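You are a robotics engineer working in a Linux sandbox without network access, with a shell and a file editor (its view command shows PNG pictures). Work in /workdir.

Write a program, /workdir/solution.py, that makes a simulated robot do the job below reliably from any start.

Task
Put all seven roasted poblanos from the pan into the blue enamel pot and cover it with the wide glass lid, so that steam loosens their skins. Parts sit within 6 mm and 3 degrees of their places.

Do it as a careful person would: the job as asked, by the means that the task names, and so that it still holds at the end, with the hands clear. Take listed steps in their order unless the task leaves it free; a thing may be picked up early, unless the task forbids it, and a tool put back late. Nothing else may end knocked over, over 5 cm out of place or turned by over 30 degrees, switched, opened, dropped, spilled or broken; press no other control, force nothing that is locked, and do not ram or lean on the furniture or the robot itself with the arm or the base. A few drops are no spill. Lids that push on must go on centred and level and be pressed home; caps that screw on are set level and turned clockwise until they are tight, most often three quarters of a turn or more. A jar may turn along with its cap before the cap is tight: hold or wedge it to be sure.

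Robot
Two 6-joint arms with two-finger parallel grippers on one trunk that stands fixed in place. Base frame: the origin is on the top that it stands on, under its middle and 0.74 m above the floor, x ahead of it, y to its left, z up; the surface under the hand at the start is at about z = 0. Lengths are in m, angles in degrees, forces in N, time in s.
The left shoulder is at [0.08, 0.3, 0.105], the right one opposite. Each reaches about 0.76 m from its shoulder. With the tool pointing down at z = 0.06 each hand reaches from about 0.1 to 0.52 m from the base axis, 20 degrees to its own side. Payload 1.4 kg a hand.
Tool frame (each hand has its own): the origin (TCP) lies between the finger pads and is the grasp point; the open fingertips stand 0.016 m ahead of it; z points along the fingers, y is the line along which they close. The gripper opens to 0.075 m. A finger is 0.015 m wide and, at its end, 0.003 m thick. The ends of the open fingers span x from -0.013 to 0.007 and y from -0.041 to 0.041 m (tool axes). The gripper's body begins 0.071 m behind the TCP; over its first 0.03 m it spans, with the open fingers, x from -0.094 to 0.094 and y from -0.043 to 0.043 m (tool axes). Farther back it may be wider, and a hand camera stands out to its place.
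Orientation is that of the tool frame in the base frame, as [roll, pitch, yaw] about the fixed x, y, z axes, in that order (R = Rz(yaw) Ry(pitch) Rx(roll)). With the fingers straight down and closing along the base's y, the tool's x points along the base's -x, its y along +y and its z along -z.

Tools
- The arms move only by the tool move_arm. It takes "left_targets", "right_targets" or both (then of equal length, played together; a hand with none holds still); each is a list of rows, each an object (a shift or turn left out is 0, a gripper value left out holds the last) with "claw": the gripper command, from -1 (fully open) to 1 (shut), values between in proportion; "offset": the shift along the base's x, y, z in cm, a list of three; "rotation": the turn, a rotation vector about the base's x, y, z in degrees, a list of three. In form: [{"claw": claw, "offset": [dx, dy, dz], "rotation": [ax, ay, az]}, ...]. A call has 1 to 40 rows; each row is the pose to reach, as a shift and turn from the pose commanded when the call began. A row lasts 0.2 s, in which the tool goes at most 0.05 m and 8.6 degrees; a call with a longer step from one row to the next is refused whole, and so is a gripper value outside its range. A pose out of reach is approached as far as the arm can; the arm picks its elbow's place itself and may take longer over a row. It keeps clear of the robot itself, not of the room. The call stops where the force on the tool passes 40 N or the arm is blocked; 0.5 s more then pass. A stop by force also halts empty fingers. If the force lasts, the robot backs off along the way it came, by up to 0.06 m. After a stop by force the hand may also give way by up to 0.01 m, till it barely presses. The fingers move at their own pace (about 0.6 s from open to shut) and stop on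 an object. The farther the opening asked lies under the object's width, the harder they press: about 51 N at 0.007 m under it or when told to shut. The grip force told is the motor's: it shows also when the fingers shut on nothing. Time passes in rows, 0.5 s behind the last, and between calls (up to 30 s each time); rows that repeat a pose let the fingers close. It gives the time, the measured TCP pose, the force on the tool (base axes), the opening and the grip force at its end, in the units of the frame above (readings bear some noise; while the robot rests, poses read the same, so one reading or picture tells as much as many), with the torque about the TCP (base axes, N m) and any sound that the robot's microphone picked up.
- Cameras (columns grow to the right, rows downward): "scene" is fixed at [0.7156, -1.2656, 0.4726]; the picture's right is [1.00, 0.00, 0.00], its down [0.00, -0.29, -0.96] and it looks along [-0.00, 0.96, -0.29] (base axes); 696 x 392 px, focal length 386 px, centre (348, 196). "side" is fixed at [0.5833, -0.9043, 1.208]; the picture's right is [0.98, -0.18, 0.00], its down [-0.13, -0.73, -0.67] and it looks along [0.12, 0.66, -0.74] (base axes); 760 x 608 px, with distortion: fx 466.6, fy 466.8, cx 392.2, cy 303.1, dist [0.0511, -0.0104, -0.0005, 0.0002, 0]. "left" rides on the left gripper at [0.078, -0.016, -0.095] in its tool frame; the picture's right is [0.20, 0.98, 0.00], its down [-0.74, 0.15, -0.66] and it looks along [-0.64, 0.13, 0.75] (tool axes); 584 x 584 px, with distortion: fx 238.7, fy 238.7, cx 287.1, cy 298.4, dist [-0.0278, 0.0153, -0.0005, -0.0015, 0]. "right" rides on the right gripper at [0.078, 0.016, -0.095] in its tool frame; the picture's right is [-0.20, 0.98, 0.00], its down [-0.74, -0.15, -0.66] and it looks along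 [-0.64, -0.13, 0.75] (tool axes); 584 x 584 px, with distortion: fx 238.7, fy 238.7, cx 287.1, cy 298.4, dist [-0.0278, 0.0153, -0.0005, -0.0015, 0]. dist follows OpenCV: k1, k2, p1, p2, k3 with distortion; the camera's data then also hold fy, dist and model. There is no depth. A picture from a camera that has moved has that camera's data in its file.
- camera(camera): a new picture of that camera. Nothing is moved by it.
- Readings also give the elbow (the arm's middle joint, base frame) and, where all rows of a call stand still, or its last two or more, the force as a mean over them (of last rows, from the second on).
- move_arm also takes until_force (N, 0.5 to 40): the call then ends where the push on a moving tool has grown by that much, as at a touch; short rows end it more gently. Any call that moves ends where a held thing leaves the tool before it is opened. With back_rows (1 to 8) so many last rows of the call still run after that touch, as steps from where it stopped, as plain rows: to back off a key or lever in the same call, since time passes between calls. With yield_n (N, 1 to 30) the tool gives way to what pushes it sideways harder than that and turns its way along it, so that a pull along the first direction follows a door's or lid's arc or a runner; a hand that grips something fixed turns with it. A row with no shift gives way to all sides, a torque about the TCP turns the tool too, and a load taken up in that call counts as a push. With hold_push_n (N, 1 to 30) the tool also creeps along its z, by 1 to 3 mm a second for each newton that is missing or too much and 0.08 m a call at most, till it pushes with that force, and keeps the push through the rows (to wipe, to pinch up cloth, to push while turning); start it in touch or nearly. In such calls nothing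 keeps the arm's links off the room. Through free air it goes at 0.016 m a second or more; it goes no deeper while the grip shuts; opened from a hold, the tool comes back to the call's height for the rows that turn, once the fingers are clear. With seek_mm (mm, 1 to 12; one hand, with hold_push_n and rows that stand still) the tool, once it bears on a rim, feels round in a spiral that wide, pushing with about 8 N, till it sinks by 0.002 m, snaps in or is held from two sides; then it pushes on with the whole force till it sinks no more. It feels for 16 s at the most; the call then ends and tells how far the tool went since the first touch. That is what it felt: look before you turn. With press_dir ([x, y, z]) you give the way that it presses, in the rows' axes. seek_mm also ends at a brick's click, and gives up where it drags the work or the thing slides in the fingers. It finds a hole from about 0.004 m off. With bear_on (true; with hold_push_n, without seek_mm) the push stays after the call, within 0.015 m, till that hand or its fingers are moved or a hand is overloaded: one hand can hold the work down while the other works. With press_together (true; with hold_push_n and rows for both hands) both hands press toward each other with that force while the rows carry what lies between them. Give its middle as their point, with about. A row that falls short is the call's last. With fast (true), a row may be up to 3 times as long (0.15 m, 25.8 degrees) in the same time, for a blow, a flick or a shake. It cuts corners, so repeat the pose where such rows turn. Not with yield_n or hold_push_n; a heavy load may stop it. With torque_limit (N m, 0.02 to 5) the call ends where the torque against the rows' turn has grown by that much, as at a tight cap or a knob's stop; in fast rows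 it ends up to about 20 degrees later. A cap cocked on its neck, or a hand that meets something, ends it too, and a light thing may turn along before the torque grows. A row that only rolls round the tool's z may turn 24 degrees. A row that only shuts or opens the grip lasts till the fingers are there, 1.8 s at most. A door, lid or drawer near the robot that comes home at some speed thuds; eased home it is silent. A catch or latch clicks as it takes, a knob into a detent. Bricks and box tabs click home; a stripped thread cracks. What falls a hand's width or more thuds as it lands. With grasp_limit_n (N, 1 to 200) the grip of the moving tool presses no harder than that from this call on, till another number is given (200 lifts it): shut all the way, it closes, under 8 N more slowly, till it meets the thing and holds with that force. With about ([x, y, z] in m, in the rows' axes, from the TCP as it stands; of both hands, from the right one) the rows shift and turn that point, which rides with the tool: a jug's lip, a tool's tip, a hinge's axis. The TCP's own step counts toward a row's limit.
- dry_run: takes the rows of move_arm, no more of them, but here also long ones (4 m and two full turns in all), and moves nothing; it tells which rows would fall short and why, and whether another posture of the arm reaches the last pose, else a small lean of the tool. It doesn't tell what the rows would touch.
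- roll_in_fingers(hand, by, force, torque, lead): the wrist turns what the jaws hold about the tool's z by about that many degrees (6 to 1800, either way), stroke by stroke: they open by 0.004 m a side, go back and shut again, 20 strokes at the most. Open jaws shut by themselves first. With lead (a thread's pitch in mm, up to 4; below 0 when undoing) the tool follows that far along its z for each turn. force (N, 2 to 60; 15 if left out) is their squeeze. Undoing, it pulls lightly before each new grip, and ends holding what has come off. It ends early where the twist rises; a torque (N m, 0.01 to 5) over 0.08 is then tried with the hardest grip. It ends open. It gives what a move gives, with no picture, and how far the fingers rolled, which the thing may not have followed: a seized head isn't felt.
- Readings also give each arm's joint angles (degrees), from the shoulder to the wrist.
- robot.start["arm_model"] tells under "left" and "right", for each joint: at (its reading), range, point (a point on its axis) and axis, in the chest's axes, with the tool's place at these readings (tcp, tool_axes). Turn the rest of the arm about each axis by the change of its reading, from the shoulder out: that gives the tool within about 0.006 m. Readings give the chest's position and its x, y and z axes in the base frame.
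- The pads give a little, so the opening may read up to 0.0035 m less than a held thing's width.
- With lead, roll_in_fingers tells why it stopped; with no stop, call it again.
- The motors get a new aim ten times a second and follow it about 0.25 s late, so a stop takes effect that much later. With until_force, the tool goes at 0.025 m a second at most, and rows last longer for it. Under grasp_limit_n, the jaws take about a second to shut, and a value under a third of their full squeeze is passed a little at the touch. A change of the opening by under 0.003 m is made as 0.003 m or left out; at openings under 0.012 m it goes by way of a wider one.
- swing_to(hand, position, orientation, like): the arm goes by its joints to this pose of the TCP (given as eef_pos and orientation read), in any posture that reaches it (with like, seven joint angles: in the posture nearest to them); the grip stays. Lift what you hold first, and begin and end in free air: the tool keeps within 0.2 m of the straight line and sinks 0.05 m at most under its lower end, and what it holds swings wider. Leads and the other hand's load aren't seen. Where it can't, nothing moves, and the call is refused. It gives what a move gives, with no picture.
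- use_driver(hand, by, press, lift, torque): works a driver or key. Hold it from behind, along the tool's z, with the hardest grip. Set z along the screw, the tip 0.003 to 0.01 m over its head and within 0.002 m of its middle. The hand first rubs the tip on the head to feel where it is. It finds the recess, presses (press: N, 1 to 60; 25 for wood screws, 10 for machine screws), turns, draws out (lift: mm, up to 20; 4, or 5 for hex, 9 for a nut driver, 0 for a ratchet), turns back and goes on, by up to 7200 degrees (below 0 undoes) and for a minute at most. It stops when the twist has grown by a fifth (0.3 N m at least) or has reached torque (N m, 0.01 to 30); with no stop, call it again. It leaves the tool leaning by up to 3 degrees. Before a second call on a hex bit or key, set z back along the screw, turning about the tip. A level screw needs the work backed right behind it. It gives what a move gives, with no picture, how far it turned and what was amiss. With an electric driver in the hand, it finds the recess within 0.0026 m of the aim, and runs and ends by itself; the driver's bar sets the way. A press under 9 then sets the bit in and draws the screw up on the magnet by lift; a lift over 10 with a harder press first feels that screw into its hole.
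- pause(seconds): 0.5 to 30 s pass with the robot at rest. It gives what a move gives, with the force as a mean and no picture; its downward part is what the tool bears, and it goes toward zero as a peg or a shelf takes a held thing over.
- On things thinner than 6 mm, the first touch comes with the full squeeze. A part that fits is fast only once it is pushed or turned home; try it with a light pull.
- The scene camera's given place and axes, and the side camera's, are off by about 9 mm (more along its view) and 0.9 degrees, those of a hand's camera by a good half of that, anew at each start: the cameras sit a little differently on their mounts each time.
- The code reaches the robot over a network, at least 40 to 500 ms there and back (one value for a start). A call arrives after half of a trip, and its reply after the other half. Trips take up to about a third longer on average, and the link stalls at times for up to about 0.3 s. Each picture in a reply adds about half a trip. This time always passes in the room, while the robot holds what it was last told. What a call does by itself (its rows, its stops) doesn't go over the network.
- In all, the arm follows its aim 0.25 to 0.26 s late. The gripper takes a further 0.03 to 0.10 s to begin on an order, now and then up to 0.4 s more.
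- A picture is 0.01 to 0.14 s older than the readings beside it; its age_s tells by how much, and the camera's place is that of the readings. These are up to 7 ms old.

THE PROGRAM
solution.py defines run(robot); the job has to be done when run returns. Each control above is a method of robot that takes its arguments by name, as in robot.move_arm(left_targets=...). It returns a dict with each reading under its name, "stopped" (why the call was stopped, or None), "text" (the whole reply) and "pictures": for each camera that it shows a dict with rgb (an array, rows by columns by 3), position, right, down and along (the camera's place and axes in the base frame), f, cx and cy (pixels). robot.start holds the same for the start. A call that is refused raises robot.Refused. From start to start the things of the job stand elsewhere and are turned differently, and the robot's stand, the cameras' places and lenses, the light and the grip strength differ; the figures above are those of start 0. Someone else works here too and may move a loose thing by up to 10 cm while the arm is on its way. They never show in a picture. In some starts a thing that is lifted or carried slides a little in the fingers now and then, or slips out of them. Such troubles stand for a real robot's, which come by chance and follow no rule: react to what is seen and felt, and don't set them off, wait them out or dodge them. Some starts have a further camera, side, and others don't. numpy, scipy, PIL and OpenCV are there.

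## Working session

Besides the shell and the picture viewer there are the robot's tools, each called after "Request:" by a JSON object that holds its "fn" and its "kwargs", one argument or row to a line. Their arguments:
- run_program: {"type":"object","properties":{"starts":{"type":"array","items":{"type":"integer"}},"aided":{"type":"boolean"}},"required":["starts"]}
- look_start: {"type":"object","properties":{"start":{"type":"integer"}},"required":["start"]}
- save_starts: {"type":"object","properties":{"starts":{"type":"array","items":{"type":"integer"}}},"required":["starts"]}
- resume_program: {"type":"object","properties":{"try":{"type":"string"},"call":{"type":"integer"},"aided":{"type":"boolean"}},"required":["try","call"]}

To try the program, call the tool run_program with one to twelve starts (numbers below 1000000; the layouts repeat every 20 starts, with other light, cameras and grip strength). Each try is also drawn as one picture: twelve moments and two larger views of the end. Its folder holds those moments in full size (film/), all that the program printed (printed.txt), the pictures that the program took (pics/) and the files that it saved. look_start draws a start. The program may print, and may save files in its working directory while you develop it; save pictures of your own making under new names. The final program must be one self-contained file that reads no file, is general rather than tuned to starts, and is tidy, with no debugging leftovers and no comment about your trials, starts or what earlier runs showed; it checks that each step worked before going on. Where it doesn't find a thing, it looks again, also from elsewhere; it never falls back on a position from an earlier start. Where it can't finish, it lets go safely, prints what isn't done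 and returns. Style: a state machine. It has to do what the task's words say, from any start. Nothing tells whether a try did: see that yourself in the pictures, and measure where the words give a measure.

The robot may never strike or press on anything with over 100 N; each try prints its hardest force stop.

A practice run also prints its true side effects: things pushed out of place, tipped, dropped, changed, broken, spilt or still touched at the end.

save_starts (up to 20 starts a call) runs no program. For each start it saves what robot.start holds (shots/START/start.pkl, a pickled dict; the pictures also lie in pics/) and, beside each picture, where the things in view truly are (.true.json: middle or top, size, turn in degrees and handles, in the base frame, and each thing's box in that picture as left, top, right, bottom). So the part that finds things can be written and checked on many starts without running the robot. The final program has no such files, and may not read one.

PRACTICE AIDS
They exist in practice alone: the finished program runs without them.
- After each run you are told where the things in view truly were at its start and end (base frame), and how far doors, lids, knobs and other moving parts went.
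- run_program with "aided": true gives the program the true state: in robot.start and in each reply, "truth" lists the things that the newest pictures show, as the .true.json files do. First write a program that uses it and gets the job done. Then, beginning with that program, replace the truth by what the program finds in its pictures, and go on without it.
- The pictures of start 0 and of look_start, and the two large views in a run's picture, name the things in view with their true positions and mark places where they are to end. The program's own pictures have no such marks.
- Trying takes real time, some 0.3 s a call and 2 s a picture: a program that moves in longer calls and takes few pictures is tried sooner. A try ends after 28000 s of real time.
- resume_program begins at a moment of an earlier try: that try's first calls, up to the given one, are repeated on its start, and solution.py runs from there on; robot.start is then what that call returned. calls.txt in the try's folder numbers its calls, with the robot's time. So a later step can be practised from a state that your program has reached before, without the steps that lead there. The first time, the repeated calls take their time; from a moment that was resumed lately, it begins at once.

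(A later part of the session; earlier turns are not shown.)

```bash
cd /workdir; sed -n 700,1090p dev/final.py
```

```text
        return self.chain.pose(self.joints)[0]

    @property
    def axes(self):
        return self.chain.pose(self.joints)[1]

    def read(self, reply):
        axes = Rotation.from_euler("xyz", reply[self.side + "_orientation"], degrees=True).as_matrix()
        angles = np.radians(reply[self.side + "_joint angles"])[self.told.used]
        self.joints = self.told.solve(np.array(reply[self.side + "_eef_pos"]), axes, angles, free=True)
        self.width, self.squeeze = reply[self.side + "_gripper_width"], reply[self.side + "_grip_force"]
        self.support = reply[self.side + "_ft_force"][2]

    def reach(self, position, axes):
        joints = self.chain.leaning(position, axes)
        if joints is None:
            raise Trouble(f"the {self.side} hand cannot reach {np.round(position, 2)}")
        return joints

    def lean_needed(self, position):
        """How far the fingers must lean outward to get to a position; a right angle if they cannot."""
        joints = self.chain.leaning(position, fingers_down(self.chain.bearing(position)))
        return np.pi / 2 if joints is None else np.arccos(min(-self.chain.pose(joints)[1][2, 2], 1.0))

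    def play(self, aims, claw=None, **options):
        """One row for each set of joint angles."""
        start, start_axes = self.told.pose(self.aim)
        rows = [{"offset": (100 * (position - start)).tolist(),
                 "rotation": np.degrees(turn_between(start_axes, axes)).tolist()}
                for position, axes in map(self.told.pose, aims)]
        if claw is not None:
            rows[0]["claw"] = float(claw)
        reply = self.robot.move_arm(**{self.side + "_targets": rows}, **options)
        self.read(reply)
        self.aim = self.joints
        if reply["stopped"]:
            raise Trouble(reply["stopped"])
        if "out of reach" in reply["text"] or np.abs(self.joints - aims[-1]).max() > 0.2:
            self.robot.swing_to(hand=self.side, position=reply[self.side + "_eef_pos"],
                                orientation=reply[self.side + "_orientation"], like=reply[self.side + "_joint angles"])
            raise Trouble(f"the {self.side} hand fell short")
        self.aim = aims[-1]

    def eased(self, aims, pace):
        """Rows along a path of joint angles that speed up, go `pace` metres a row and slow down."""
        path = np.concatenate([np.linspace(start, end, 12) for start, end in zip(aims, aims[1:])])
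        poses = [self.told.pose(joints) for joints in path]
        steps = [max(np.linalg.norm(b[0] - a[0]), 0.32 * np.linalg.norm(turn_between(a[1], b[1])), 1e-9)
                 for a, b in zip(poses, poses[1:])]
        length = np.cumsum([0, *steps])
        rows = np.arange(1, int(np.ceil(length[-1] / pace)) + 3)
        progress = np.cumsum(np.minimum(np.minimum(rows, rows[::-1]), 3))
        return np.array([np.interp(length[-1] * progress / progress[-1], length, joint) for joint in path.T]).T

    def move(self, *goals, pace=0.04, touching=False, **options):
        """Goes through the given joint angles and, in free air, learns from how far it fell short."""
        if not goals:
            return
        aims = [self.aim]
        for start, goal in zip((self.joints, *goals), goals):
            moving = np.abs(goal - start) > 0.002
            self.way = np.where(moving, np.sign(goal - start), self.way)
            aims.append(goal + self.sag + self.friction * self.way)
        rows = self.eased(aims, pace)
        for first in range(0, len(rows), 39):
            part = rows[first:first + 39]
            self.play([*part, part[-1]], **options)
        if not touching:
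            missing = np.clip(goals[-1] - self.joints, -0.04, 0.04) * moving
            self.sag = np.clip(self.sag + 0.5 * missing, -0.035, 0.035)
            self.friction = np.clip(self.friction + 0.2 * missing * self.way, 0.002, 0.025)

    def settle(self, goal, within, **options):
        """Goes to the joint angles and corrects until the TCP is this near."""
        for _ in range(4):
            self.move(goal, **options)
            if np.linalg.norm(self.chain.pose(goal)[0] - self.tcp) < within:
                break

    def touch_down(self, place, axes):
        """Lowers the TCP in small steps, from 3 cm over a place, until the tool rests on something."""
        self.settle(self.reach(place + 0.03 * UP, axes), 0.004, pace=0.012)
        for height in place[2] + np.arange(0.024, -0.025, -0.005):
            before = self.tcp[2]
            self.move(self.reach(at_height(place, height), axes), pace=0.008, touching=True)
            if self.tcp[2] > max(before - 0.002, height + (0.004 if self.support > 3.5 else 0.009)):
                break
        self.relax()

    def rests_at(self, height):
        """Corrects the arm's model by the known height at which the TCP rests."""
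        self.rises.append(self.chain.rise + height - self.tcp[2])
        self.chain.rise = np.median(self.rises)

    def relax(self):
        """Takes the push off whatever the tool touches."""
        self.way = np.zeros(6)
        self.play(self.eased([self.aim, self.joints + self.sag], 0.01))

    def set_fingers(self, width, force=FIRM_GRIP):
        self.shut = width == 0
        self.play([self.aim] * 4, 1 - 2 * min(width, OPEN_WIDTH) / OPEN_WIDTH, grasp_limit_n=force)

    def grip(self, force):
        """Shuts the fingers and waits until they have come to rest."""
        if not self.shut:
            self.taken_at, self.empty_sag = self.joints, self.sag
        for _ in range(6):
            before = self.width
            self.set_fingers(0.0, force)
            if abs(self.width - before) < 0.0008 and self.width < OPEN_WIDTH - 0.003:
                break

    def holds(self):
        return self.shut and self.squeeze > 1.5 and 0.015 < self.width < 0.066

    def let_go(self):
        """Opens without a jolt and draws the fingers back."""
        self.sag = self.empty_sag
        self.relax()
        self.set_fingers(OPEN_WIDTH)
        self.move(self.reach(self.tcp - 0.06 * self.axes[:, 2], self.axes), pace=0.02)

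    def put_back(self):
        """Sets what the fingers hold down where it was taken from."""
        place, axes = self.chain.pose(self.taken_at)
        self.travel(self.reach(at_height(place, self.travel_height), axes), pace=0.02)
        self.touch_down(place, axes)
        self.let_go()

    def look(self):
        view = View.of(self.robot.camera(camera=self.side)["pictures"][self.side])
        axes = view.axes @ self.told_mount[1].T
        self.joints = self.told.solve(view.eye - axes @ self.told_mount[0], axes, self.joints, free=True)
        view = view.without(hand_mask(view.placed(*self.mount), self.width, self.holds()))
        return view.placed(self.tcp + self.axes @ self.mount[0], self.axes @ self.mount[1])

    def calibrate(self):
        """Finds where the camera truly sits from the outline of the open fingers."""
        def mount(values):
            return self.told_mount[0] + values[:3], turn(values[3:]) @ self.told_mount[1]

        views = [self.first_view, self.look()]
        values, support, _ = fit_outline(views, lambda values: finger_outline(views[0].placed(*mount(values))),
                                         np.zeros(6), [0.006] * 3 + [0.008] * 3, 30)
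        if support > 0.5:
            self.mount = mount(values)

    def level_by(self, thing):
        """Corrects the arm's model by a thing that stands level on the table. Gives its corrected place."""
        tcp, _, _, axes = self.chain.links(self.joints)
        effect = np.c_[np.cross(axes[3:], thing.centre - tcp), axes[3:, :2]].T
        tilting = effect[3:]
        gain = self.doubt @ tilting.T @ np.linalg.inv(tilting @ self.doubt @ tilting.T + np.eye(2) * 0.014 ** 2)
        change = -gain @ thing.values[3:]
        self.doubt += np.eye(3) * 0.003 ** 2 - gain @ tilting @ self.doubt
        self.chain.skew = self.chain.skew + change
        return Round(thing.values + effect @ change, thing.support)

    def viewpoint(self, points, eye, floor):
        """Joints that show the points clear of the fingers, from near `eye`, with the hand above `floor`."""
        hull = gripper_hull(OPEN_WIDTH)

        def misfit(joints):
            tcp, axes = self.chain.pose(joints)
            camera = tcp + axes @ self.mount[0]
            x, y, z = ((points - camera) @ axes @ self.mount[1]).T
            across, up = np.arctan2(x, z), np.arctan2(-y, z)
            beyond = np.r_[np.abs(across) - np.radians(46), up - np.radians(48), np.radians(10) - up]
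            return np.r_[np.maximum(beyond, 0) / 0.03, (camera - eye) / 0.04,
                         max(0, floor - tcp[2] - (hull @ axes[2]).min()) / 0.003, max(0, TRUNK_REACH - tcp[0]) / 0.01,
                         0.5 * (joints[5] - self.joints[5])]

        low, high = self.chain.low, self.chain.high
        swing = self.chain.seed(points.mean(0), np.eye(3))[0]
        fits = [least_squares(misfit, np.clip([swing, -0.1, 1.3, 1.4, np.pi / 2, roll], low + 0.01, high - 0.01),
                              bounds=(low, high), max_nfev=40, ftol=1e-4) for roll in (-1.5, 0, 1.5)]
        return min(fits, key=lambda fit: fit.cost).x

    def ascent(self, height):
        """Joint angles on the way straight up to a height."""
        tcp, axes = self.chain.pose(self.joints)
        steps = int(np.ceil((height - tcp[2] - 0.015) / 0.045))
        way = [self.chain.leaning(at_height(tcp, z), axes) for z in np.linspace(tcp[2], height, max(steps, 0) + 1)[1:]]
        return [joints for joints in way if joints is not None]

    def travel(self, *goals, **options):
        """Goes to the goals, rising first if the hand is low."""
        self.move(*self.ascent(self.travel_height), *goals, **options)


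# ---------------------------------------------------------------- planning round the pot

class Pot:
    """What is known of the pot: its place, its handles' direction and what lies in it."""

    def __init__(self, centre):
        self.centre, self.handles, self.contents = centre, None, None

    def clearance(self, points):
        """The least distance of points from the pot and its handles."""
        offset = points - self.centre
        at_handle = True if self.handles is None else np.abs(offset @ heading(self.handles + np.pi / 2)) < 0.06
        beside = apart(offset, [0, 0]) - np.where(at_handle, HANDLE_REACH, POT_RADIUS)
        above = offset[..., 2] - POT_HEIGHT
        return np.where(above > 0, np.hypot(np.maximum(beside, 0), above), beside).min(-1)

    @staticmethod
    def lowest(place, hull):
        """How low a body may go into the pot at a place (from its middle) and keep off its wall and floor."""
        over_wall = apart(place + hull, [0, 0]) > POT_RADIUS - 0.019
        return (np.where(over_wall, POT_HEIGHT + 0.01, 0.01) - hull[:, 2]).max()


def plan_grasp(arm, poblano, others, pot, planned=None):
    """Place and tool axes, near the `planned` ones, for taking a poblano across its widest part; or None."""
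    hull = gripper_hull(OPEN_WIDTH)
    options = []
    for end, twist, along, across in product((0, np.pi), np.radians([0, -22, 22]),
                                             np.radians([0, -12, 12, -24, 24, 30]), np.radians([0, -10, 10])):
        yaw = poblano.angle + end + twist
        axes = leant(leant(fingers_down(yaw), along, yaw), across, yaw + np.pi / 2)
        change = 0 if planned is None else np.linalg.norm(turn_between(planned, axes))
        for aside in (0.0,) if twist else (0.0, -0.005, 0.005, -0.009, 0.009):
            place = poblano.centre + 0.003 * heading(poblano.angle) + aside * heading(yaw + np.pi / 2)
            points = place + hull @ axes.T
            room = pot.clearance(points)
            low = points[points[:, 2] < POBLANO_TOP + 0.005]
            crowding = sum(max(0, 0.004 - other.distance(low).min()) for other in others)
            if room > 0.006 and apart(points, arm.chain.points[0]).min() > SHOULDER_RADIUS:
                awkward = abs(along) + 3 * (abs(across) + abs(twist)) + 30 * abs(aside) + 2.5 * min(change, 0.6)
                options.append((awkward + 40 * max(0, 0.022 - room) + 80 * crowding, place, axes))
    least, plan = np.inf, None
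    for cost, place, axes in sorted(options, key=lambda option: option[0]):
        if cost >= least:
            break
        joints = arm.chain.solve(place, axes)
        if joints is not None:
            cost += 0.02 * abs(joints[5]) + 0.05 * abs(joints[5] - arm.joints[5]) + 2 * max(0, abs(joints[5]) - 1.85)
            if cost < least:
                least, plan = cost, (place, axes)
    return plan


def plan_release(arm, pot, held):
    """Joint angles down into the pot: to a free spot if there is one, near the wall, and as low as is safe."""
    every = np.s_[1::5, 1::5]
    places, patch = square_grid([0, 0], POT_RADIUS, 0)[every].reshape(-1, 3), square_grid([0, 0], 0.068, 0)
    hull = np.r_[gripper_hull(arm.width + 0.016), circle([0, 0], 1, 0) * [0.058, 0.026, 0]]
    bearing, outward = arm.chain.bearing(pot.centre), np.linspace(-0.1, 0.1, 9)
    leans = [arm.lean_needed(pot.centre + step * heading(bearing) + 0.06 * UP) for step in outward]
    leans = np.take(leans, np.searchsorted(outward, places @ heading(bearing)), mode="clip")
    spots = []
    for yaw in bearing + np.radians(np.arange(-100, 101, 20)):
        fingers = (np.abs(patch @ heading(yaw)) < 0.018) & (np.abs(patch @ heading(yaw + np.pi / 2)) < 0.04)
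        footprint = ((Poblano([0, 0, 0], yaw + held).distance(patch) < 0.004) | fingers).astype(np.float32)
        overlap = cv2.filter2D(np.maximum(pot.contents, 0), -1, footprint / footprint.sum(),
                               borderType=cv2.BORDER_CONSTANT)[every].ravel()
        costs = 20 * overlap - 22 * apart(places, [0, 0]) + 0.1 * abs(yaw - facing(arm.axes))
        for place, lean, cost, free in zip(places, leans, costs, overlap < 0.02):
            height = max(0.028 if free else 0.064, pot.lowest(place, hull @ leant(fingers_down(yaw), lean, bearing).T))
            if height < 0.09:
                spots.append((cost, height, place, yaw))
    least, way = np.inf, None
    for cost, height, place, yaw in sorted(spots, key=lambda spot: spot[0] + 50 * spot[1])[:40]:
        if cost + 50 * height >= least:
            break
        joints = []
        for z in (POBLANO_TRAVEL, 0.15, height + 0.03, height + 0.02, height + 0.01, height):
            step = arm.chain.leaning(pot.centre + at_height(place, z), fingers_down(yaw))
            if step is None or z < pot.lowest(place, hull @ arm.chain.pose(step)[1].T) - 0.002:
                break
            joints.append(step)
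            if cost + 50 * z < least:
                least, way = cost + 50 * z, list(joints)
    return way


def tilt_of(normal):
    axis = np.cross(UP, normal)
    return (unit(axis) * np.arctan2(np.linalg.norm(axis), normal[2]))[:2]


def is_seated(lid):
    return apart(lid.centre, [0, 0]) < 0.0052 and lid.centre[2] < SEAT_HEIGHT + 0.0035 and lid.slant < 0.026


# ---------------------------------------------------------------- the job

class Job:
    """A state machine: each state does one step, checks it and names the next state."""

    POBLANO_AREAS = [(0.39, -0.28), (0.42, -0.14), (0.26, -0.3), (0.36, -0.42), (0.22, -0.1), (0.5, -0.3)]
    POT_AREAS = [(0.33, 0.05), (0.33, -0.1), (0.3, 0.2), (0.45, 0.0), (0.22, 0.0)]
    LID_AREAS = [(0.4, 0.41), (0.35, 0.28), (0.3, 0.5), (0.45, 0.2), (0.3, 0.1)]
    WIDE, CLOSE = 0.14, 0.07
    MOST_VISITS = {"survey": 80, "approach": 60, "recover": 20, "watch_pot": 12, "find_lid": 12, "recover_lid": 8}

    def __init__(self, robot):
        self.robot = robot
        self.left, self.right = Arm(robot, "left", LID_TRAVEL), Arm(robot, "right", POBLANO_TRAVEL)
        self.visits = Counter()
        self.pot = self.pot_seen = None
        self.tried_at, self.taken_from, self.areas, self.searches = [], [], [], 0
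        self.waiting, self.target, self.plan = [], None, None
        self.lid = self.lid_place = self.lid_in_hand = self.lid_seen = None
        self.delivered, self.lost_one, self.covering, self.covered = 0, False, False, False

    def run(self):
        state = "raise_hands"
        while state:
            self.visits[state] += 1
            if self.visits[state] > self.MOST_VISITS.get(state, 40):
                state = self.give_up(f"too many tries to {state.replace('_', ' ')}")
                break
            try:
                state = getattr(self, state)()
            except (Trouble, self.robot.Refused):
                state = "recover_lid" if self.covering else "recover"

    def give_up(self, reason):
        for arm in (self.right, self.left):
            for _ in range(3):
                try:
                    if arm.holds():
                        arm.put_back()
                    arm.travel()
                    break
                except (Trouble, self.robot.Refused):
                    continue
        print(f"Not done, because {reason}: {self.delivered} of {POBLANOS} poblanos are known to be in the pot, "
              f"and it is {'' if self.covered else 'not '}covered.")

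    # ------------------------------------------------------------ getting ready

    def raise_hands(self):
        for arm in (self.left, self.right):
            arm.move(*arm.ascent(0.23), pace=0.03, claw=-1)
        self.left.move(self.lid_viewpoint(self.LID_AREAS[0]))
        self.left.calibrate()
        self.right.move(self.pot_viewpoint(self.POT_AREAS[0]))
        self.right.calibrate()
        return "find_pot"

    def pot_viewpoint(self, place):
        eye = at_height(place, 0.34) - 0.16 * heading(self.right.chain.bearing(place))
        return self.right.viewpoint(circle(place, 0.18, POT_HEIGHT), eye, 0.18)

    def find_pot(self):
        for place in ([self.pot.centre] if self.pot else []) + self.POT_AREAS:
            self.right.travel(self.pot_viewpoint(place))
            if self.note_pot():
                return "watch_pot" if self.covering else "carry" if self.right.holds() else "approach"
        return self.give_up("the pot was not found")

    def note_pot(self):
        """Looks at the pot with the right camera. Tells whether it is there."""
        view = self.right.look()
        seen = find_pot(view, self.pot.centre if self.pot else None)
        if seen is None:
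            return False
        self.pot = self.pot or Pot(seen.centre)
        handles = handle_direction(view, seen)
        if handles is not None:
            self.pot.handles = handles
        if not self.right.holds():
            contents = pot_contents(view, seen)
            if self.lost_one and area_gained(self.pot.contents, contents) > 0.0018:
                self.delivered += 1
            self.pot.contents, self.lost_one = contents, False
        self.pot.centre = self.right.level_by(seen).centre
        return True

    # ------------------------------------------------------------ the poblanos

    def poblanos_near(self, place, reach):
        return [poblano for poblano in find_poblanos(self.right.look(), place, reach, self.pot.centre)
                if poblano.centre[0] > TRUNK_REACH and apart(poblano.centre, self.right.chain.points[0]) > 0.1]

    def least_match(self):
        """How well a poblano has to match; less when the search for a missing one is repeated."""
        return 0.7 - 0.05 * max(self.searches - 1, 0)

    def survey(self):
        """Looks for poblanos outside the pot: where they are likely, and everywhere while some are missing."""
        if not self.areas:
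            self.searches += 1
            if self.searches > (1 if self.delivered >= POBLANOS else 3):
                self.covering = True
                return "watch_pot"
            if self.taken_from:
```

Request:
{"fn": "run_program", "kwargs": {
  "starts": [944491,900007,955612],
  "aided": false
}}

```text
start 944491: the program ran to its end; ended at 403 s after 214 calls; force stops 0; side effects: none; picture: runs/033_start944491/film.png
truly, at the start (base frame, m): blue enamel pot middle [0.4, 0.08, 0.055], turned 165.0 degrees; roasted poblano middle [0.554, -0.197, 0.021], turned -157.0 degrees; roasted poblano middle [0.478, -0.18, 0.021], turned 11.0 degrees; roasted poblano middle [0.398, -0.193, 0.021], turned -160.0 degrees; roasted poblano middle [0.318, -0.19, 0.021], turned -170.0 degrees; roasted poblano middle [0.518, -0.323, 0.021], turned 26.0 degrees; roasted poblano middle [0.431, -0.335, 0.021], turned -171.0 degrees; roasted poblano middle [0.348, -0.318, 0.021], turned 21.0 degrees; wide glass lid middle [0.425, 0.423, 0.03], turned 89.0 degrees; roasting pan middle [0.435, -0.258, 0.007], turned 88.0 degrees; mill spindle middle [0.305, -0.498, 0.098], turned 90.0 degrees; spindle block middle [0.305, -0.52, 0.019], turned 90.0 degrees; clay dish middle [0.16, -0.505, 0.019], turned 90.0 degrees; nylon bush middle [0.245, -0.602, 0.012], turned 90.0 degrees; corn husk tamale middle [0.351, 0.152, -0.284], turned 90.0 degrees; slotted divider middle [0.369, 0.37, -0.31], turned 90.0 degrees
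truly, at the end (base frame, m): blue enamel pot middle [0.4, 0.08, 0.055], turned 165.0 degrees; roasted poblano middle [0.482, 0.085, 0.026], turned -145.0 degrees; roasted poblano middle [0.411, 0.039, 0.024], turned -145.0 degrees; roasted poblano middle [0.466, 0.147, 0.021], turned 92.0 degrees; roasted poblano middle [0.419, 0.2, 0.026], turned -90.0 degrees; roasted poblano middle [0.432, 0.082, 0.021], turned -148.0 degrees; roasted poblano middle [0.357, 0.13, 0.021], turned -134.0 degrees; roasted poblano middle [0.354, 0.05, 0.021], turned 115.0 degrees; wide glass lid middle [0.399, 0.082, 0.132], turned 37.0 degrees; roasting pan middle [0.435, -0.258, 0.007], turned 88.0 degrees; mill spindle middle [0.305, -0.498, 0.098], turned 90.0 degrees
{'find_pot': 1, 'approach': 9, 'survey': 4, 'find_lid': 1, 'take_lid': 1, 'seat_lid': 1} in 7 covered True t 402.5

start 900007: the program ran to its end; ended at 397 s after 213 calls; force stops 0; side effects: none; picture: runs/033_start900007/film.png
truly, at the start (base frame, m): blue enamel pot middle [0.4, 0.13, 0.055], turned 165.0 degrees; roasted poblano middle [0.547, -0.141, 0.021], turned -156.0 degrees; roasted poblano middle [0.471, -0.124, 0.021], turned 12.0 degrees; roasted poblano middle [0.391, -0.138, 0.021], turned -159.0 degrees; roasted poblano middle [0.311, -0.137, 0.021], turned -169.0 degrees; roasted poblano middle [0.513, -0.267, 0.021], turned 27.0 degrees; roasted poblano middle [0.426, -0.28, 0.021], turned -170.0 degrees; roasted poblano middle [0.344, -0.264, 0.021], turned 22.0 degrees; wide glass lid middle [0.444, 0.472, 0.03], turned 95.0 degrees; roasting pan middle [0.429, -0.203, 0.007], turned 89.0 degrees; mill spindle middle [0.305, -0.448, 0.098], turned 90.0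 degrees; spindle block middle [0.305, -0.47, 0.019], turned 90.0 degrees; crank washer middle [0.305, -0.498, 0.039], turned 90.0 degrees; clay dish middle [0.16, -0.455, 0.019], turned 90.0 degrees; nylon bush middle [0.245, -0.552, 0.012], turned 90.0 degrees; wing nut middle [0.325, -0.6, 0.01], turned -170.0 degrees
truly, at the end (base frame, m): blue enamel pot middle [0.4, 0.13, 0.055], turned 165.0 degrees; roasted poblano middle [0.473, 0.122, 0.026], turned -125.0 degrees; roasted poblano middle [0.366, 0.049, 0.021], turned -65.0 degrees; roasted poblano middle [0.419, 0.095, 0.021], turned -25.0 degrees; roasted poblano middle [0.346, 0.102, 0.029], turned 45.0 degrees; roasted poblano middle [0.338, 0.171, 0.021], turned -107.0 degrees; roasted poblano middle [0.421, 0.197, 0.021], turned 15.0 degrees; roasted poblano middle [0.484, 0.183, 0.021], turned 47.0 degrees; wide glass lid middle [0.399, 0.129, 0.132], turned 43.0 degrees; roasting pan middle [0.429, -0.203, 0.007], turned 89.0 degrees; mill spindle middle [0.305, -0.448, 0.098], turned 90.0 degrees
{'find_pot': 1, 'approach': 10, 'survey': 5, 'find_lid': 1, 'take_lid': 1, 'seat_lid': 1} in 7 covered True t 397.4

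start 955612: the program ran to its end; ended at 404 s after 213 calls; force stops 0; side effects: none; picture: runs/033_start955612/film.png
truly, at the start (base frame, m): blue enamel pot middle [0.337, 0.084, 0.055], turned 169.0 degrees; roasted poblano middle [0.497, -0.194, 0.021], turned -154.0 degrees; roasted poblano middle [0.421, -0.181, 0.021], turned 14.0 degrees; roasted poblano middle [0.341, -0.198, 0.021], turned -157.0 degrees; roasted poblano middle [0.262, -0.2, 0.021], turned -167.0 degrees; roasted poblano middle [0.468, -0.322, 0.021], turned 29.0 degrees; roasted poblano middle [0.382, -0.339, 0.021], turned -168.0 degrees; roasted poblano middle [0.299, -0.326, 0.021], turned 24.0 degrees; wide glass lid middle [0.364, 0.423, 0.03], turned 94.0 degrees; roasting pan middle [0.382, -0.261, 0.007], turned 91.0 degrees; mill spindle middle [0.255, -0.498, 0.098], turned 90.0 degrees; spindle block middle [0.255, -0.52, 0.019], turned 90.0 degrees; crank washer middle [0.255, -0.548, 0.039], turned 90.0 degrees; clay dish middle [0.11, -0.505, 0.019], turned 90.0 degrees; nylon bush middle [0.195, -0.602, 0.012], turned 90.0 degrees; wing nut middle [0.275, -0.65, 0.01], turned -170.0 degrees
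truly, at the end (base frame, m): blue enamel pot middle [0.338, 0.083, 0.055], turned 168.0 degrees; roasted poblano middle [0.304, 0.181, 0.026], turned -88.0 degrees; roasted poblano middle [0.367, 0.051, 0.021], turned -101.0 degrees; roasted poblano middle [0.38, 0.102, 0.021], turned -63.0 degrees; roasted poblano middle [0.315, 0.018, 0.021], turned -93.0 degrees; roasted poblano middle [0.299, 0.12, 0.022], turned 28.0 degrees; roasted poblano middle [0.37, 0.156, 0.021], turned -21.0 degrees; roasted poblano middle [0.28, 0.068, 0.021], turned 70.0 degrees; wide glass lid middle [0.337, 0.083, 0.132], turned 32.0 degrees; roasting pan middle [0.382, -0.261, 0.007], turned 91.0 degrees; mill spindle middle [0.255, -0.498, 0.098], turned 90.0 degrees
{'find_pot': 1, 'approach': 10, 'survey': 5, 'find_lid': 1, 'take_lid': 1, 'seat_lid': 1} in 7 covered True t 404.0
```

```bash
cd /workdir; cat > solution.py <<'EOF'
def run(robot):
    s = robot.start
    print("stopped:", s.get("stopped"))
    for k in s:
        if k.startswith("right") or k.startswith("left_grip") or k == "clock":
            print(k, s[k])
    robot.camera(camera="right")
EOF
```

```text
(no output)
```

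Request:
{"fn": "resume_program", "kwargs": {
  "try": "032_start944491",
  "call": 120
}}

```text
start 944491: the program ran to its end; ended at 226 s after 1 calls; force stops 0; side effects: poblano pan is still touched; picture: runs/034_start944491/film.png
truly, at the start (base frame, m): blue enamel pot middle [0.4, 0.08, 0.055], turned 165.0 degrees; roasted poblano middle [0.554, -0.197, 0.021], turned -157.0 degrees; roasted poblano middle [0.478, -0.18, 0.021], turned 11.0 degrees; roasted poblano middle [0.398, -0.193, 0.021], turned -160.0 degrees; roasted poblano middle [0.318, -0.19, 0.021], turned -170.0 degrees; roasted poblano middle [0.518, -0.323, 0.021], turned 26.0 degrees; roasted poblano middle [0.431, -0.335, 0.021], turned -171.0 degrees; roasted poblano middle [0.348, -0.318, 0.021], turned 21.0 degrees; wide glass lid middle [0.425, 0.423, 0.03], turned 89.0 degrees; roasting pan middle [0.435, -0.258, 0.007], turned 88.0 degrees; mill spindle middle [0.305, -0.498, 0.098], turned 90.0 degrees; spindle block middle [0.305, -0.52, 0.019], turned 90.0 degrees; clay dish middle [0.16, -0.505, 0.019], turned 90.0 degrees; nylon bush middle [0.245, -0.602, 0.012], turned 90.0 degrees; corn husk tamale middle [0.351, 0.152, -0.284], turned 90.0 degrees; slotted divider middle [0.369, 0.37, -0.31], turned 90.0 degrees
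truly, at the end (base frame, m): blue enamel pot middle [0.4, 0.08, 0.055], turned 165.0 degrees; roasted poblano middle [0.554, -0.197, 0.021], turned -126.0 degrees; roasted poblano middle [0.478, -0.18, 0.021], turned 2.0 degrees; roasted poblano middle [0.451, 0.152, 0.021], turned -74.0 degrees; roasted poblano middle [0.317, -0.189, 0.021], turned -142.0 degrees; roasted poblano middle [0.364, 0.113, 0.021], turned 53.0 degrees; roasted poblano middle [0.342, 0.064, 0.021], turned -116.0 degrees; roasted poblano middle [0.471, 0.105, 0.021], turned 126.0 degrees; wide glass lid middle [0.425, 0.423, 0.03], turned 89.0 degrees; roasting pan middle [0.435, -0.258, 0.007], turned 88.0 degrees; mill spindle middle [0.305, -0.498, 0.098], turned 90.0 degrees; spindle block middle [0.305, -0.52, 0.019], turned 90.0 degrees; banana leaf tamale middle [0.279, -0.052, -0.284], turned 90.0 degrees; corn husk tamale middle [0.351, -0.052, -0.284], turned 90.0 degrees; clay dish middle [0.16, -0.505, 0.019], turned 90.0 degrees; knobbed steaming rack middle [0.315, -0.27, -0.289], turned 90.0 degrees
stopped: None
clock 225.6
left_gripper_width 0.075
left_grip_force 0.0
right_eef_pos [0.3128, -0.1916, 0.0285]
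right_orientation [-179.3, -2.7, 87.5]
right_ft_force [0.1, -0.8, 15.9]
right_wrist_torque [0.09, 0.59, 0.1]
right_gripper_width 0.0749
right_grip_force 0.6
right_joint angles [12.6, 1.8, 0.0, 125.9, 52.3, 87.2, 105.1]
right_elbow [0.0879, -0.2941, 0.3691]
right joints allow a turn about the tool's z of [10.0, -240.0]
```

Request:
{"fn": "resume_program", "kwargs": {
  "try": "032_start944491",
  "call": 119
}}

```text
start 944491: the program ran to its end; ended at 224 s after 1 calls; force stops 0; side effects: poblano pan is still touched; picture: runs/035_start944491/film.png
truly, at the start (base frame, m): blue enamel pot middle [0.4, 0.08, 0.055], turned 165.0 degrees; roasted poblano middle [0.554, -0.197, 0.021], turned -157.0 degrees; roasted poblano middle [0.478, -0.18, 0.021], turned 11.0 degrees; roasted poblano middle [0.398, -0.193, 0.021], turned -160.0 degrees; roasted poblano middle [0.318, -0.19, 0.021], turned -170.0 degrees; roasted poblano middle [0.518, -0.323, 0.021], turned 26.0 degrees; roasted poblano middle [0.431, -0.335, 0.021], turned -171.0 degrees; roasted poblano middle [0.348, -0.318, 0.021], turned 21.0 degrees; wide glass lid middle [0.425, 0.423, 0.03], turned 89.0 degrees; roasting pan middle [0.435, -0.258, 0.007], turned 88.0 degrees; mill spindle middle [0.305, -0.498, 0.098], turned 90.0 degrees; spindle block middle [0.305, -0.52, 0.019], turned 90.0 degrees; clay dish middle [0.16, -0.505, 0.019], turned 90.0 degrees; nylon bush middle [0.245, -0.602, 0.012], turned 90.0 degrees; corn husk tamale middle [0.351, 0.152, -0.284], turned 90.0 degrees; slotted divider middle [0.369, 0.37, -0.31], turned 90.0 degrees
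truly, at the end (base frame, m): blue enamel pot middle [0.4, 0.08, 0.055], turned 165.0 degrees; roasted poblano middle [0.554, -0.197, 0.021], turned -131.0 degrees; roasted poblano middle [0.478, -0.18, 0.021], turned 4.0 degrees; roasted poblano middle [0.451, 0.152, 0.021], turned -74.0 degrees; roasted poblano middle [0.317, -0.189, 0.021], turned -147.0 degrees; roasted poblano middle [0.364, 0.113, 0.021], turned 53.0 degrees; roasted poblano middle [0.342, 0.064, 0.021], turned -116.0 degrees; roasted poblano middle [0.471, 0.105, 0.021], turned 126.0 degrees; wide glass lid middle [0.425, 0.423, 0.03], turned 89.0 degrees; roasting pan middle [0.435, -0.258, 0.007], turned 88.0 degrees; mill spindle middle [0.305, -0.498, 0.098], turned 90.0 degrees; spindle block middle [0.305, -0.52, 0.019], turned 90.0 degrees; banana leaf tamale middle [0.279, -0.052, -0.284], turned 90.0 degrees; corn husk tamale middle [0.351, -0.052, -0.284], turned 90.0 degrees; clay dish middle [0.16, -0.505, 0.019], turned 90.0 degrees; knobbed steaming rack middle [0.315, -0.27, -0.289], turned 90.0 degrees
stopped: None
clock 224.1
left_gripper_width 0.075
left_grip_force 0.0
right_eef_pos [0.3129, -0.1918, 0.0286]
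right_orientation [-179.2, -2.7, 87.6]
right_ft_force [1.0, 0.8, 14.3]
right_wrist_torque [0.0, 0.6, 0.05]
right_gripper_width 0.0749
right_grip_force 0.4
right_joint angles [12.5, 1.9, 0.0, 125.7, 52.5, 87.2, 105.0]
right_elbow [0.0879, -0.2941, 0.3691]
right joints allow a turn about the tool's z of [10.0, -240.0]
```

Request:
{"fn": "resume_program", "kwargs": {
  "try": "032_start944491",
  "call": 121
}}

```text
start 944491: the program ran to its end; ended at 228 s after 1 calls; force stops 1, the hardest at 40 N; side effects: poblano pan is still touched; picture: runs/036_start944491/film.png
truly, at the start (base frame, m): blue enamel pot middle [0.4, 0.08, 0.055], turned 165.0 degrees; roasted poblano middle [0.554, -0.197, 0.021], turned -157.0 degrees; roasted poblano middle [0.478, -0.18, 0.021], turned 11.0 degrees; roasted poblano middle [0.398, -0.193, 0.021], turned -160.0 degrees; roasted poblano middle [0.318, -0.19, 0.021], turned -170.0 degrees; roasted poblano middle [0.518, -0.323, 0.021], turned 26.0 degrees; roasted poblano middle [0.431, -0.335, 0.021], turned -171.0 degrees; roasted poblano middle [0.348, -0.318, 0.021], turned 21.0 degrees; wide glass lid middle [0.425, 0.423, 0.03], turned 89.0 degrees; roasting pan middle [0.435, -0.258, 0.007], turned 88.0 degrees; mill spindle middle [0.305, -0.498, 0.098], turned 90.0 degrees; spindle block middle [0.305, -0.52, 0.019], turned 90.0 degrees; clay dish middle [0.16, -0.505, 0.019], turned 90.0 degrees; nylon bush middle [0.245, -0.602, 0.012], turned 90.0 degrees; corn husk tamale middle [0.351, 0.152, -0.284], turned 90.0 degrees; slotted divider middle [0.369, 0.37, -0.31], turned 90.0 degrees
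truly, at the end (base frame, m): blue enamel pot middle [0.4, 0.08, 0.055], turned 165.0 degrees; roasted poblano middle [0.554, -0.197, 0.021], turned -150.0 degrees; roasted poblano middle [0.478, -0.18, 0.021], turned 14.0 degrees; roasted poblano middle [0.451, 0.152, 0.021], turned -74.0 degrees; roasted poblano middle [0.313, -0.187, 0.021], turned -178.0 degrees; roasted poblano middle [0.364, 0.113, 0.021], turned 53.0 degrees; roasted poblano middle [0.342, 0.064, 0.021], turned -116.0 degrees; roasted poblano middle [0.471, 0.105, 0.021], turned 126.0 degrees; wide glass lid middle [0.425, 0.423, 0.03], turned 89.0 degrees; roasting pan middle [0.435, -0.258, 0.007], turned 88.0 degrees; mill spindle middle [0.305, -0.498, 0.098], turned 90.0 degrees; spindle block middle [0.305, -0.52, 0.019], turned 90.0 degrees; clay dish middle [0.16, -0.505, 0.019], turned 90.0 degrees; banana leaf tamale middle [0.279, -0.052, -0.284], turned 90.0 degrees; corn husk tamale middle [0.351, -0.052, -0.284], turned 90.0 degrees; knobbed steaming rack middle [0.315, -0.27, -0.289], turned 90.0 degrees
stopped: stopped in row 1 (right hand): the force on the tool passed its limit at 40 N (the readings are from after the stop); the commanded pose is now the measured one
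clock 228.0
left_gripper_width 0.075
left_grip_force 0.1
right_eef_pos [0.3069, -0.196, 0.02]
right_orientation [-178.1, -1.3, 87.5]
right_ft_force [0.1, -0.2, 2.0]
right_mean force [-0.38, 0.72, 15.37]
right_wrist_torque [-0.04, -0.15, -0.02]
right_gripper_width 0.0504
right_grip_force 1.9
right_joint angles [12.6, 2.5, 0.0, 127.0, 52.0, 88.3, 105.0]
right_elbow [0.0909, -0.293, 0.369]
right joints allow a turn about the tool's z of [10.0, -240.0]
```

Request:
{"fn": "resume_program", "kwargs": {
  "try": "032_start944491",
  "call": 122
}}

```text
start 944491: the program ran to its end; ended at 230 s after 1 calls; force stops 1, the hardest at 40 N; side effects: poblano is still touched; picture: runs/037_start944491/film.png
truly, at the start (base frame, m): blue enamel pot middle [0.4, 0.08, 0.055], turned 165.0 degrees; roasted poblano middle [0.554, -0.197, 0.021], turned -157.0 degrees; roasted poblano middle [0.478, -0.18, 0.021], turned 11.0 degrees; roasted poblano middle [0.398, -0.193, 0.021], turned -160.0 degrees; roasted poblano middle [0.318, -0.19, 0.021], turned -170.0 degrees; roasted poblano middle [0.518, -0.323, 0.021], turned 26.0 degrees; roasted poblano middle [0.431, -0.335, 0.021], turned -171.0 degrees; roasted poblano middle [0.348, -0.318, 0.021], turned 21.0 degrees; wide glass lid middle [0.425, 0.423, 0.03], turned 89.0 degrees; roasting pan middle [0.435, -0.258, 0.007], turned 88.0 degrees; mill spindle middle [0.305, -0.498, 0.098], turned 90.0 degrees; spindle block middle [0.305, -0.52, 0.019], turned 90.0 degrees; clay dish middle [0.16, -0.505, 0.019], turned 90.0 degrees; nylon bush middle [0.245, -0.602, 0.012], turned 90.0 degrees; corn husk tamale middle [0.351, 0.152, -0.284], turned 90.0 degrees; slotted divider middle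 [0.369, 0.37, -0.31], turned 90.0 degrees
truly, at the end (base frame, m): blue enamel pot middle [0.4, 0.08, 0.055], turned 165.0 degrees; roasted poblano middle [0.554, -0.197, 0.021], turned -152.0 degrees; roasted poblano middle [0.478, -0.18, 0.021], turned 15.0 degrees; roasted poblano middle [0.451, 0.152, 0.021], turned -74.0 degrees; roasted poblano middle [0.313, -0.187, 0.021], turned 173.0 degrees; roasted poblano middle [0.364, 0.113, 0.021], turned 53.0 degrees; roasted poblano middle [0.342, 0.064, 0.021], turned -116.0 degrees; roasted poblano middle [0.471, 0.105, 0.021], turned 126.0 degrees; wide glass lid middle [0.425, 0.423, 0.03], turned 89.0 degrees; roasting pan middle [0.435, -0.258, 0.007], turned 88.0 degrees; mill spindle middle [0.305, -0.498, 0.098], turned 90.0 degrees; spindle block middle [0.305, -0.52, 0.019], turned 90.0 degrees; clay dish middle [0.16, -0.505, 0.019], turned 90.0 degrees; banana leaf tamale middle [0.279, -0.052, -0.284], turned 90.0 degrees; corn husk tamale middle [0.351, -0.052, -0.284], turned 90.0 degrees; knobbed steaming rack middle [0.315, -0.27, -0.289], turned 90.0 degrees
stopped: None
clock 229.6
left_gripper_width 0.075
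left_grip_force 0.1
right_eef_pos [0.3065, -0.196, 0.0204]
right_orientation [-177.9, -1.4, 87.5]
right_ft_force [-1.0, 0.3, 0.0]
right_mean force [-1.17, -0.05, 0.69]
right_wrist_torque [0.0, -0.03, -0.01]
right_gripper_width 0.0482
right_grip_force 11.0
right_joint angles [12.6, 2.5, 0.0, 127.0, 52.2, 88.2, 105.0]
right_elbow [0.0909, -0.293, 0.369]
right joints allow a turn about the tool's z of [10.0, -240.0]
```

Request:
{"fn": "resume_program", "kwargs": {
  "try": "032_start944491",
  "call": 113
}}

```text
start 944491: the program ran to its end; ended at 213 s after 1 calls; force stops 0; side effects: none; picture: runs/038_start944491/film.png
truly, at the start (base frame, m): blue enamel pot middle [0.4, 0.08, 0.055], turned 165.0 degrees; roasted poblano middle [0.554, -0.197, 0.021], turned -157.0 degrees; roasted poblano middle [0.478, -0.18, 0.021], turned 11.0 degrees; roasted poblano middle [0.398, -0.193, 0.021], turned -160.0 degrees; roasted poblano middle [0.318, -0.19, 0.021], turned -170.0 degrees; roasted poblano middle [0.518, -0.323, 0.021], turned 26.0 degrees; roasted poblano middle [0.431, -0.335, 0.021], turned -171.0 degrees; roasted poblano middle [0.348, -0.318, 0.021], turned 21.0 degrees; wide glass lid middle [0.425, 0.423, 0.03], turned 89.0 degrees; roasting pan middle [0.435, -0.258, 0.007], turned 88.0 degrees; mill spindle middle [0.305, -0.498, 0.098], turned 90.0 degrees; spindle block middle [0.305, -0.52, 0.019], turned 90.0 degrees; clay dish middle [0.16, -0.505, 0.019], turned 90.0 degrees; nylon bush middle [0.245, -0.602, 0.012], turned 90.0 degrees; corn husk tamale middle [0.351, 0.152, -0.284], turned 90.0 degrees; slotted divider middle [0.369, 0.37, -0.31], turned 90.0 degrees
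truly, at the end (base frame, m): blue enamel pot middle [0.4, 0.08, 0.055], turned 165.0 degrees; roasted poblano middle [0.554, -0.197, 0.021], turned -150.0 degrees; roasted poblano middle [0.478, -0.18, 0.021], turned 13.0 degrees; roasted poblano middle [0.451, 0.152, 0.021], turned -74.0 degrees; roasted poblano middle [0.318, -0.19, 0.021], turned -163.0 degrees; roasted poblano middle [0.364, 0.113, 0.021], turned 53.0 degrees; roasted poblano middle [0.342, 0.064, 0.021], turned -116.0 degrees; roasted poblano middle [0.471, 0.105, 0.021], turned 126.0 degrees; wide glass lid middle [0.425, 0.423, 0.03], turned 89.0 degrees; roasting pan middle [0.435, -0.258, 0.007], turned 88.0 degrees; mill spindle middle [0.305, -0.498, 0.098], turned 90.0 degrees; spindle block middle [0.305, -0.52, 0.019], turned 90.0 degrees; corn husk tamale middle [0.351, -0.052, -0.284], turned 90.0 degrees; banana leaf tamale middle [0.279, -0.052, -0.284], turned 90.0 degrees; clay dish middle [0.16, -0.505, 0.019], turned 90.0 degrees; knobbed steaming rack middle [0.315, -0.27, -0.289], turned 90.0 degrees
stopped: None
clock 212.7
left_gripper_width 0.075
left_grip_force 0.0
right_eef_pos [0.313, -0.1896, 0.0298]
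right_orientation [-179.3, -0.9, 87.5]
right_ft_force [0.0, -0.3, 0.9]
right_wrist_torque [-0.01, 0.05, -0.01]
right_gripper_width 0.0746
right_grip_force 0.1
right_joint angles [14.2, 2.1, 0.0, 124.9, 53.4, 89.0, 106.7]
right_elbow [0.0889, -0.2931, 0.3691]
right joints allow a turn about the tool's z of [10.0, -240.0]
```

Request:
{"fn": "resume_program", "kwargs": {
  "try": "032_start944491",
  "call": 115
}}

```text
start 944491: the program ran to its end; ended at 218 s after 1 calls; force stops 0; side effects: poblano is still touched; picture: runs/039_start944491/film.png
truly, at the start (base frame, m): blue enamel pot middle [0.4, 0.08, 0.055], turned 165.0 degrees; roasted poblano middle [0.554, -0.197, 0.021], turned -157.0 degrees; roasted poblano middle [0.478, -0.18, 0.021], turned 11.0 degrees; roasted poblano middle [0.398, -0.193, 0.021], turned -160.0 degrees; roasted poblano middle [0.318, -0.19, 0.021], turned -170.0 degrees; roasted poblano middle [0.518, -0.323, 0.021], turned 26.0 degrees; roasted poblano middle [0.431, -0.335, 0.021], turned -171.0 degrees; roasted poblano middle [0.348, -0.318, 0.021], turned 21.0 degrees; wide glass lid middle [0.425, 0.423, 0.03], turned 89.0 degrees; roasting pan middle [0.435, -0.258, 0.007], turned 88.0 degrees; mill spindle middle [0.305, -0.498, 0.098], turned 90.0 degrees; spindle block middle [0.305, -0.52, 0.019], turned 90.0 degrees; clay dish middle [0.16, -0.505, 0.019], turned 90.0 degrees; nylon bush middle [0.245, -0.602, 0.012], turned 90.0 degrees; corn husk tamale middle [0.351, 0.152, -0.284], turned 90.0 degrees; slotted divider middle [0.369, 0.37, -0.31], turned 90.0 degrees
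truly, at the end (base frame, m): blue enamel pot middle [0.4, 0.08, 0.055], turned 165.0 degrees; roasted poblano middle [0.554, -0.197, 0.021], turned -152.0 degrees; roasted poblano middle [0.478, -0.18, 0.021], turned 15.0 degrees; roasted poblano middle [0.451, 0.152, 0.021], turned -74.0 degrees; roasted poblano middle [0.317, -0.189, 0.021], turned -13.0 degrees; roasted poblano middle [0.364, 0.113, 0.021], turned 53.0 degrees; roasted poblano middle [0.342, 0.064, 0.021], turned -116.0 degrees; roasted poblano middle [0.471, 0.105, 0.021], turned 126.0 degrees; wide glass lid middle [0.425, 0.423, 0.03], turned 89.0 degrees; roasting pan middle [0.435, -0.258, 0.007], turned 88.0 degrees; mill spindle middle [0.305, -0.498, 0.098], turned 90.0 degrees; spindle block middle [0.305, -0.52, 0.019], turned 90.0 degrees; corn husk tamale middle [0.351, -0.052, -0.284], turned 90.0 degrees; banana leaf tamale middle [0.279, -0.052, -0.284], turned 90.0 degrees; clay dish middle [0.16, -0.505, 0.019], turned 90.0 degrees; knobbed steaming rack middle [0.315, -0.27, -0.289], turned 90.0 degrees
stopped: None
clock 217.4
left_gripper_width 0.075
left_grip_force 0.1
right_eef_pos [0.3127, -0.1895, 0.0302]
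right_orientation [-179.3, -1.0, 87.5]
right_ft_force [1.9, 0.4, 0.1]
right_mean force [1.19, 0.21, 0.35]
right_wrist_torque [-0.01, 0.03, 0.01]
right_gripper_width 0.0458
right_grip_force 10.6
right_joint angles [14.1, 2.0, 0.0, 124.9, 53.5, 88.9, 106.6]
right_elbow [0.0879, -0.293, 0.369]
right joints allow a turn about the tool's z of [10.0, -240.0]
```

Request:
{"fn": "resume_program", "kwargs": {
  "try": "032_start944491",
  "call": 117
}}

```text
start 944491: the program ran to its end; ended at 221 s after 1 calls; force stops 0; side effects: poblano pan is still touched; picture: runs/040_start944491/film.png
truly, at the start (base frame, m): blue enamel pot middle [0.4, 0.08, 0.055], turned 165.0 degrees; roasted poblano middle [0.554, -0.197, 0.021], turned -157.0 degrees; roasted poblano middle [0.478, -0.18, 0.021], turned 11.0 degrees; roasted poblano middle [0.398, -0.193, 0.021], turned -160.0 degrees; roasted poblano middle [0.318, -0.19, 0.021], turned -170.0 degrees; roasted poblano middle [0.518, -0.323, 0.021], turned 26.0 degrees; roasted poblano middle [0.431, -0.335, 0.021], turned -171.0 degrees; roasted poblano middle [0.348, -0.318, 0.021], turned 21.0 degrees; wide glass lid middle [0.425, 0.423, 0.03], turned 89.0 degrees; roasting pan middle [0.435, -0.258, 0.007], turned 88.0 degrees; mill spindle middle [0.305, -0.498, 0.098], turned 90.0 degrees; spindle block middle [0.305, -0.52, 0.019], turned 90.0 degrees; clay dish middle [0.16, -0.505, 0.019], turned 90.0 degrees; nylon bush middle [0.245, -0.602, 0.012], turned 90.0 degrees; corn husk tamale middle [0.351, 0.152, -0.284], turned 90.0 degrees; slotted divider middle [0.369, 0.37, -0.31], turned 90.0 degrees
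truly, at the end (base frame, m): blue enamel pot middle [0.4, 0.08, 0.055], turned 165.0 degrees; roasted poblano middle [0.554, -0.197, 0.021], turned -141.0 degrees; roasted poblano middle [0.478, -0.18, 0.021], turned 8.0 degrees; roasted poblano middle [0.451, 0.152, 0.021], turned -74.0 degrees; roasted poblano middle [0.317, -0.189, 0.021], turned -157.0 degrees; roasted poblano middle [0.364, 0.113, 0.021], turned 53.0 degrees; roasted poblano middle [0.342, 0.064, 0.021], turned -116.0 degrees; roasted poblano middle [0.471, 0.105, 0.021], turned 126.0 degrees; wide glass lid middle [0.425, 0.423, 0.03], turned 89.0 degrees; roasting pan middle [0.435, -0.258, 0.007], turned 88.0 degrees; mill spindle middle [0.305, -0.498, 0.098], turned 90.0 degrees; spindle block middle [0.305, -0.52, 0.019], turned 90.0 degrees; banana leaf tamale middle [0.279, -0.052, -0.284], turned 90.0 degrees; corn husk tamale middle [0.351, -0.052, -0.284], turned 90.0 degrees; clay dish middle [0.16, -0.505, 0.019], turned 90.0 degrees; knobbed steaming rack middle [0.315, -0.27, -0.289], turned 90.0 degrees
stopped: None
clock 220.9
left_gripper_width 0.075
left_grip_force 0.0
right_eef_pos [0.3128, -0.1915, 0.029]
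right_orientation [-179.2, -2.5, 87.5]
right_ft_force [1.5, 1.6, 9.2]
right_wrist_torque [-0.07, 0.39, -0.08]
right_gripper_width 0.0749
right_grip_force 0.3
right_joint angles [12.7, 1.9, 0.0, 125.6, 52.6, 87.4, 105.1]
right_elbow [0.0879, -0.2941, 0.3691]
right joints allow a turn about the tool's z of [10.0, -230.0]
```

```bash
cd /workdir; tail -62 runs/032_start900007/calls.txt | tr '\n' ';'; echo; ls runs/032_start900007/pics | grep png | tail -26 | tr '\n' ' '; cat > solution.py <<'EOF'
def run(robot):
    s = robot.start
    print("stopped:", s.get("stopped"))
    for k in s:
        if k.startswith("left") or k == "clock" or "sound" in k:
            print(k, s[k])
    print([l for l in s.get("text", "").split("\n") if "sound" in l or "heard" in l])
    robot.camera(camera="left")
EOF
```

```text
165 308.9 s move_arm;166 311.9 s move_arm;167 313.3 s move_arm;168 315.4 s move_arm;169 319.8 s move_arm;170 319.9 s camera;171 323.7 s move_arm;172 325.3 s move_arm;173 327.8 s move_arm;174 329.7 s move_arm;175 329.8 s camera;176 333.4 s move_arm;177 333.4 s camera;178 336.1 s move_arm;179 336.2 s camera;180 343.2 s move_arm;181 343.2 s camera;182 344.8 s move_arm;183 344.9 s camera;184 347.8 s move_arm;185 347.9 s camera;186 350.5 s move_arm;187 350.6 s camera;188 352.7 s move_arm;189 352.8 s camera;190 354.5 s move_arm;191 355.9 s move_arm;192 358.1 s move_arm;193 360.0 s move_arm;194 361.4 s move_arm;195 362.6 s move_arm;196 364.4 s move_arm;197 366.4 s move_arm;198 368.6 s move_arm;199 368.7 s camera;200 371.3 s move_arm;201 371.4 s camera;202 374.0 s move_arm;203 374.1 s camera;204 376.2 s move_arm;205 376.3 s camera;206 378.2 s move_arm;207 379.6 s move_arm;208 381.8 s move_arm;209 384.4 s move_arm;210 385.8 s move_arm;211 385.9 s camera;212 391.0 s move_arm;213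 391.1 s camera;214 393.0 s move_arm;215 393.1 s camera;216 394.6 s move_arm;217 394.7 s camera;218 396.7 s move_arm;219 396.8 s camera;220 399.4 s move_arm;221 399.4 s camera;222 401.2 s move_arm;223 403.2 s move_arm;224 405.2 s move_arm;225 408.1 s move_arm;226 408.1 s camera;
159_right.png 161_right.png 177_right.png 183_right.png 185_right.png 187_right.png 204_right.png 209_right.png 212_right.png 214_right.png 216_right.png 218_left.png 220_left.png 222_left.png 225_left.png 235_left.png 238_left.png 240_left.png 242_left.png 248_right.png 251_right.png 253_right.png 255_right.png 257_right.png 259_right.png 264_right.png 
```

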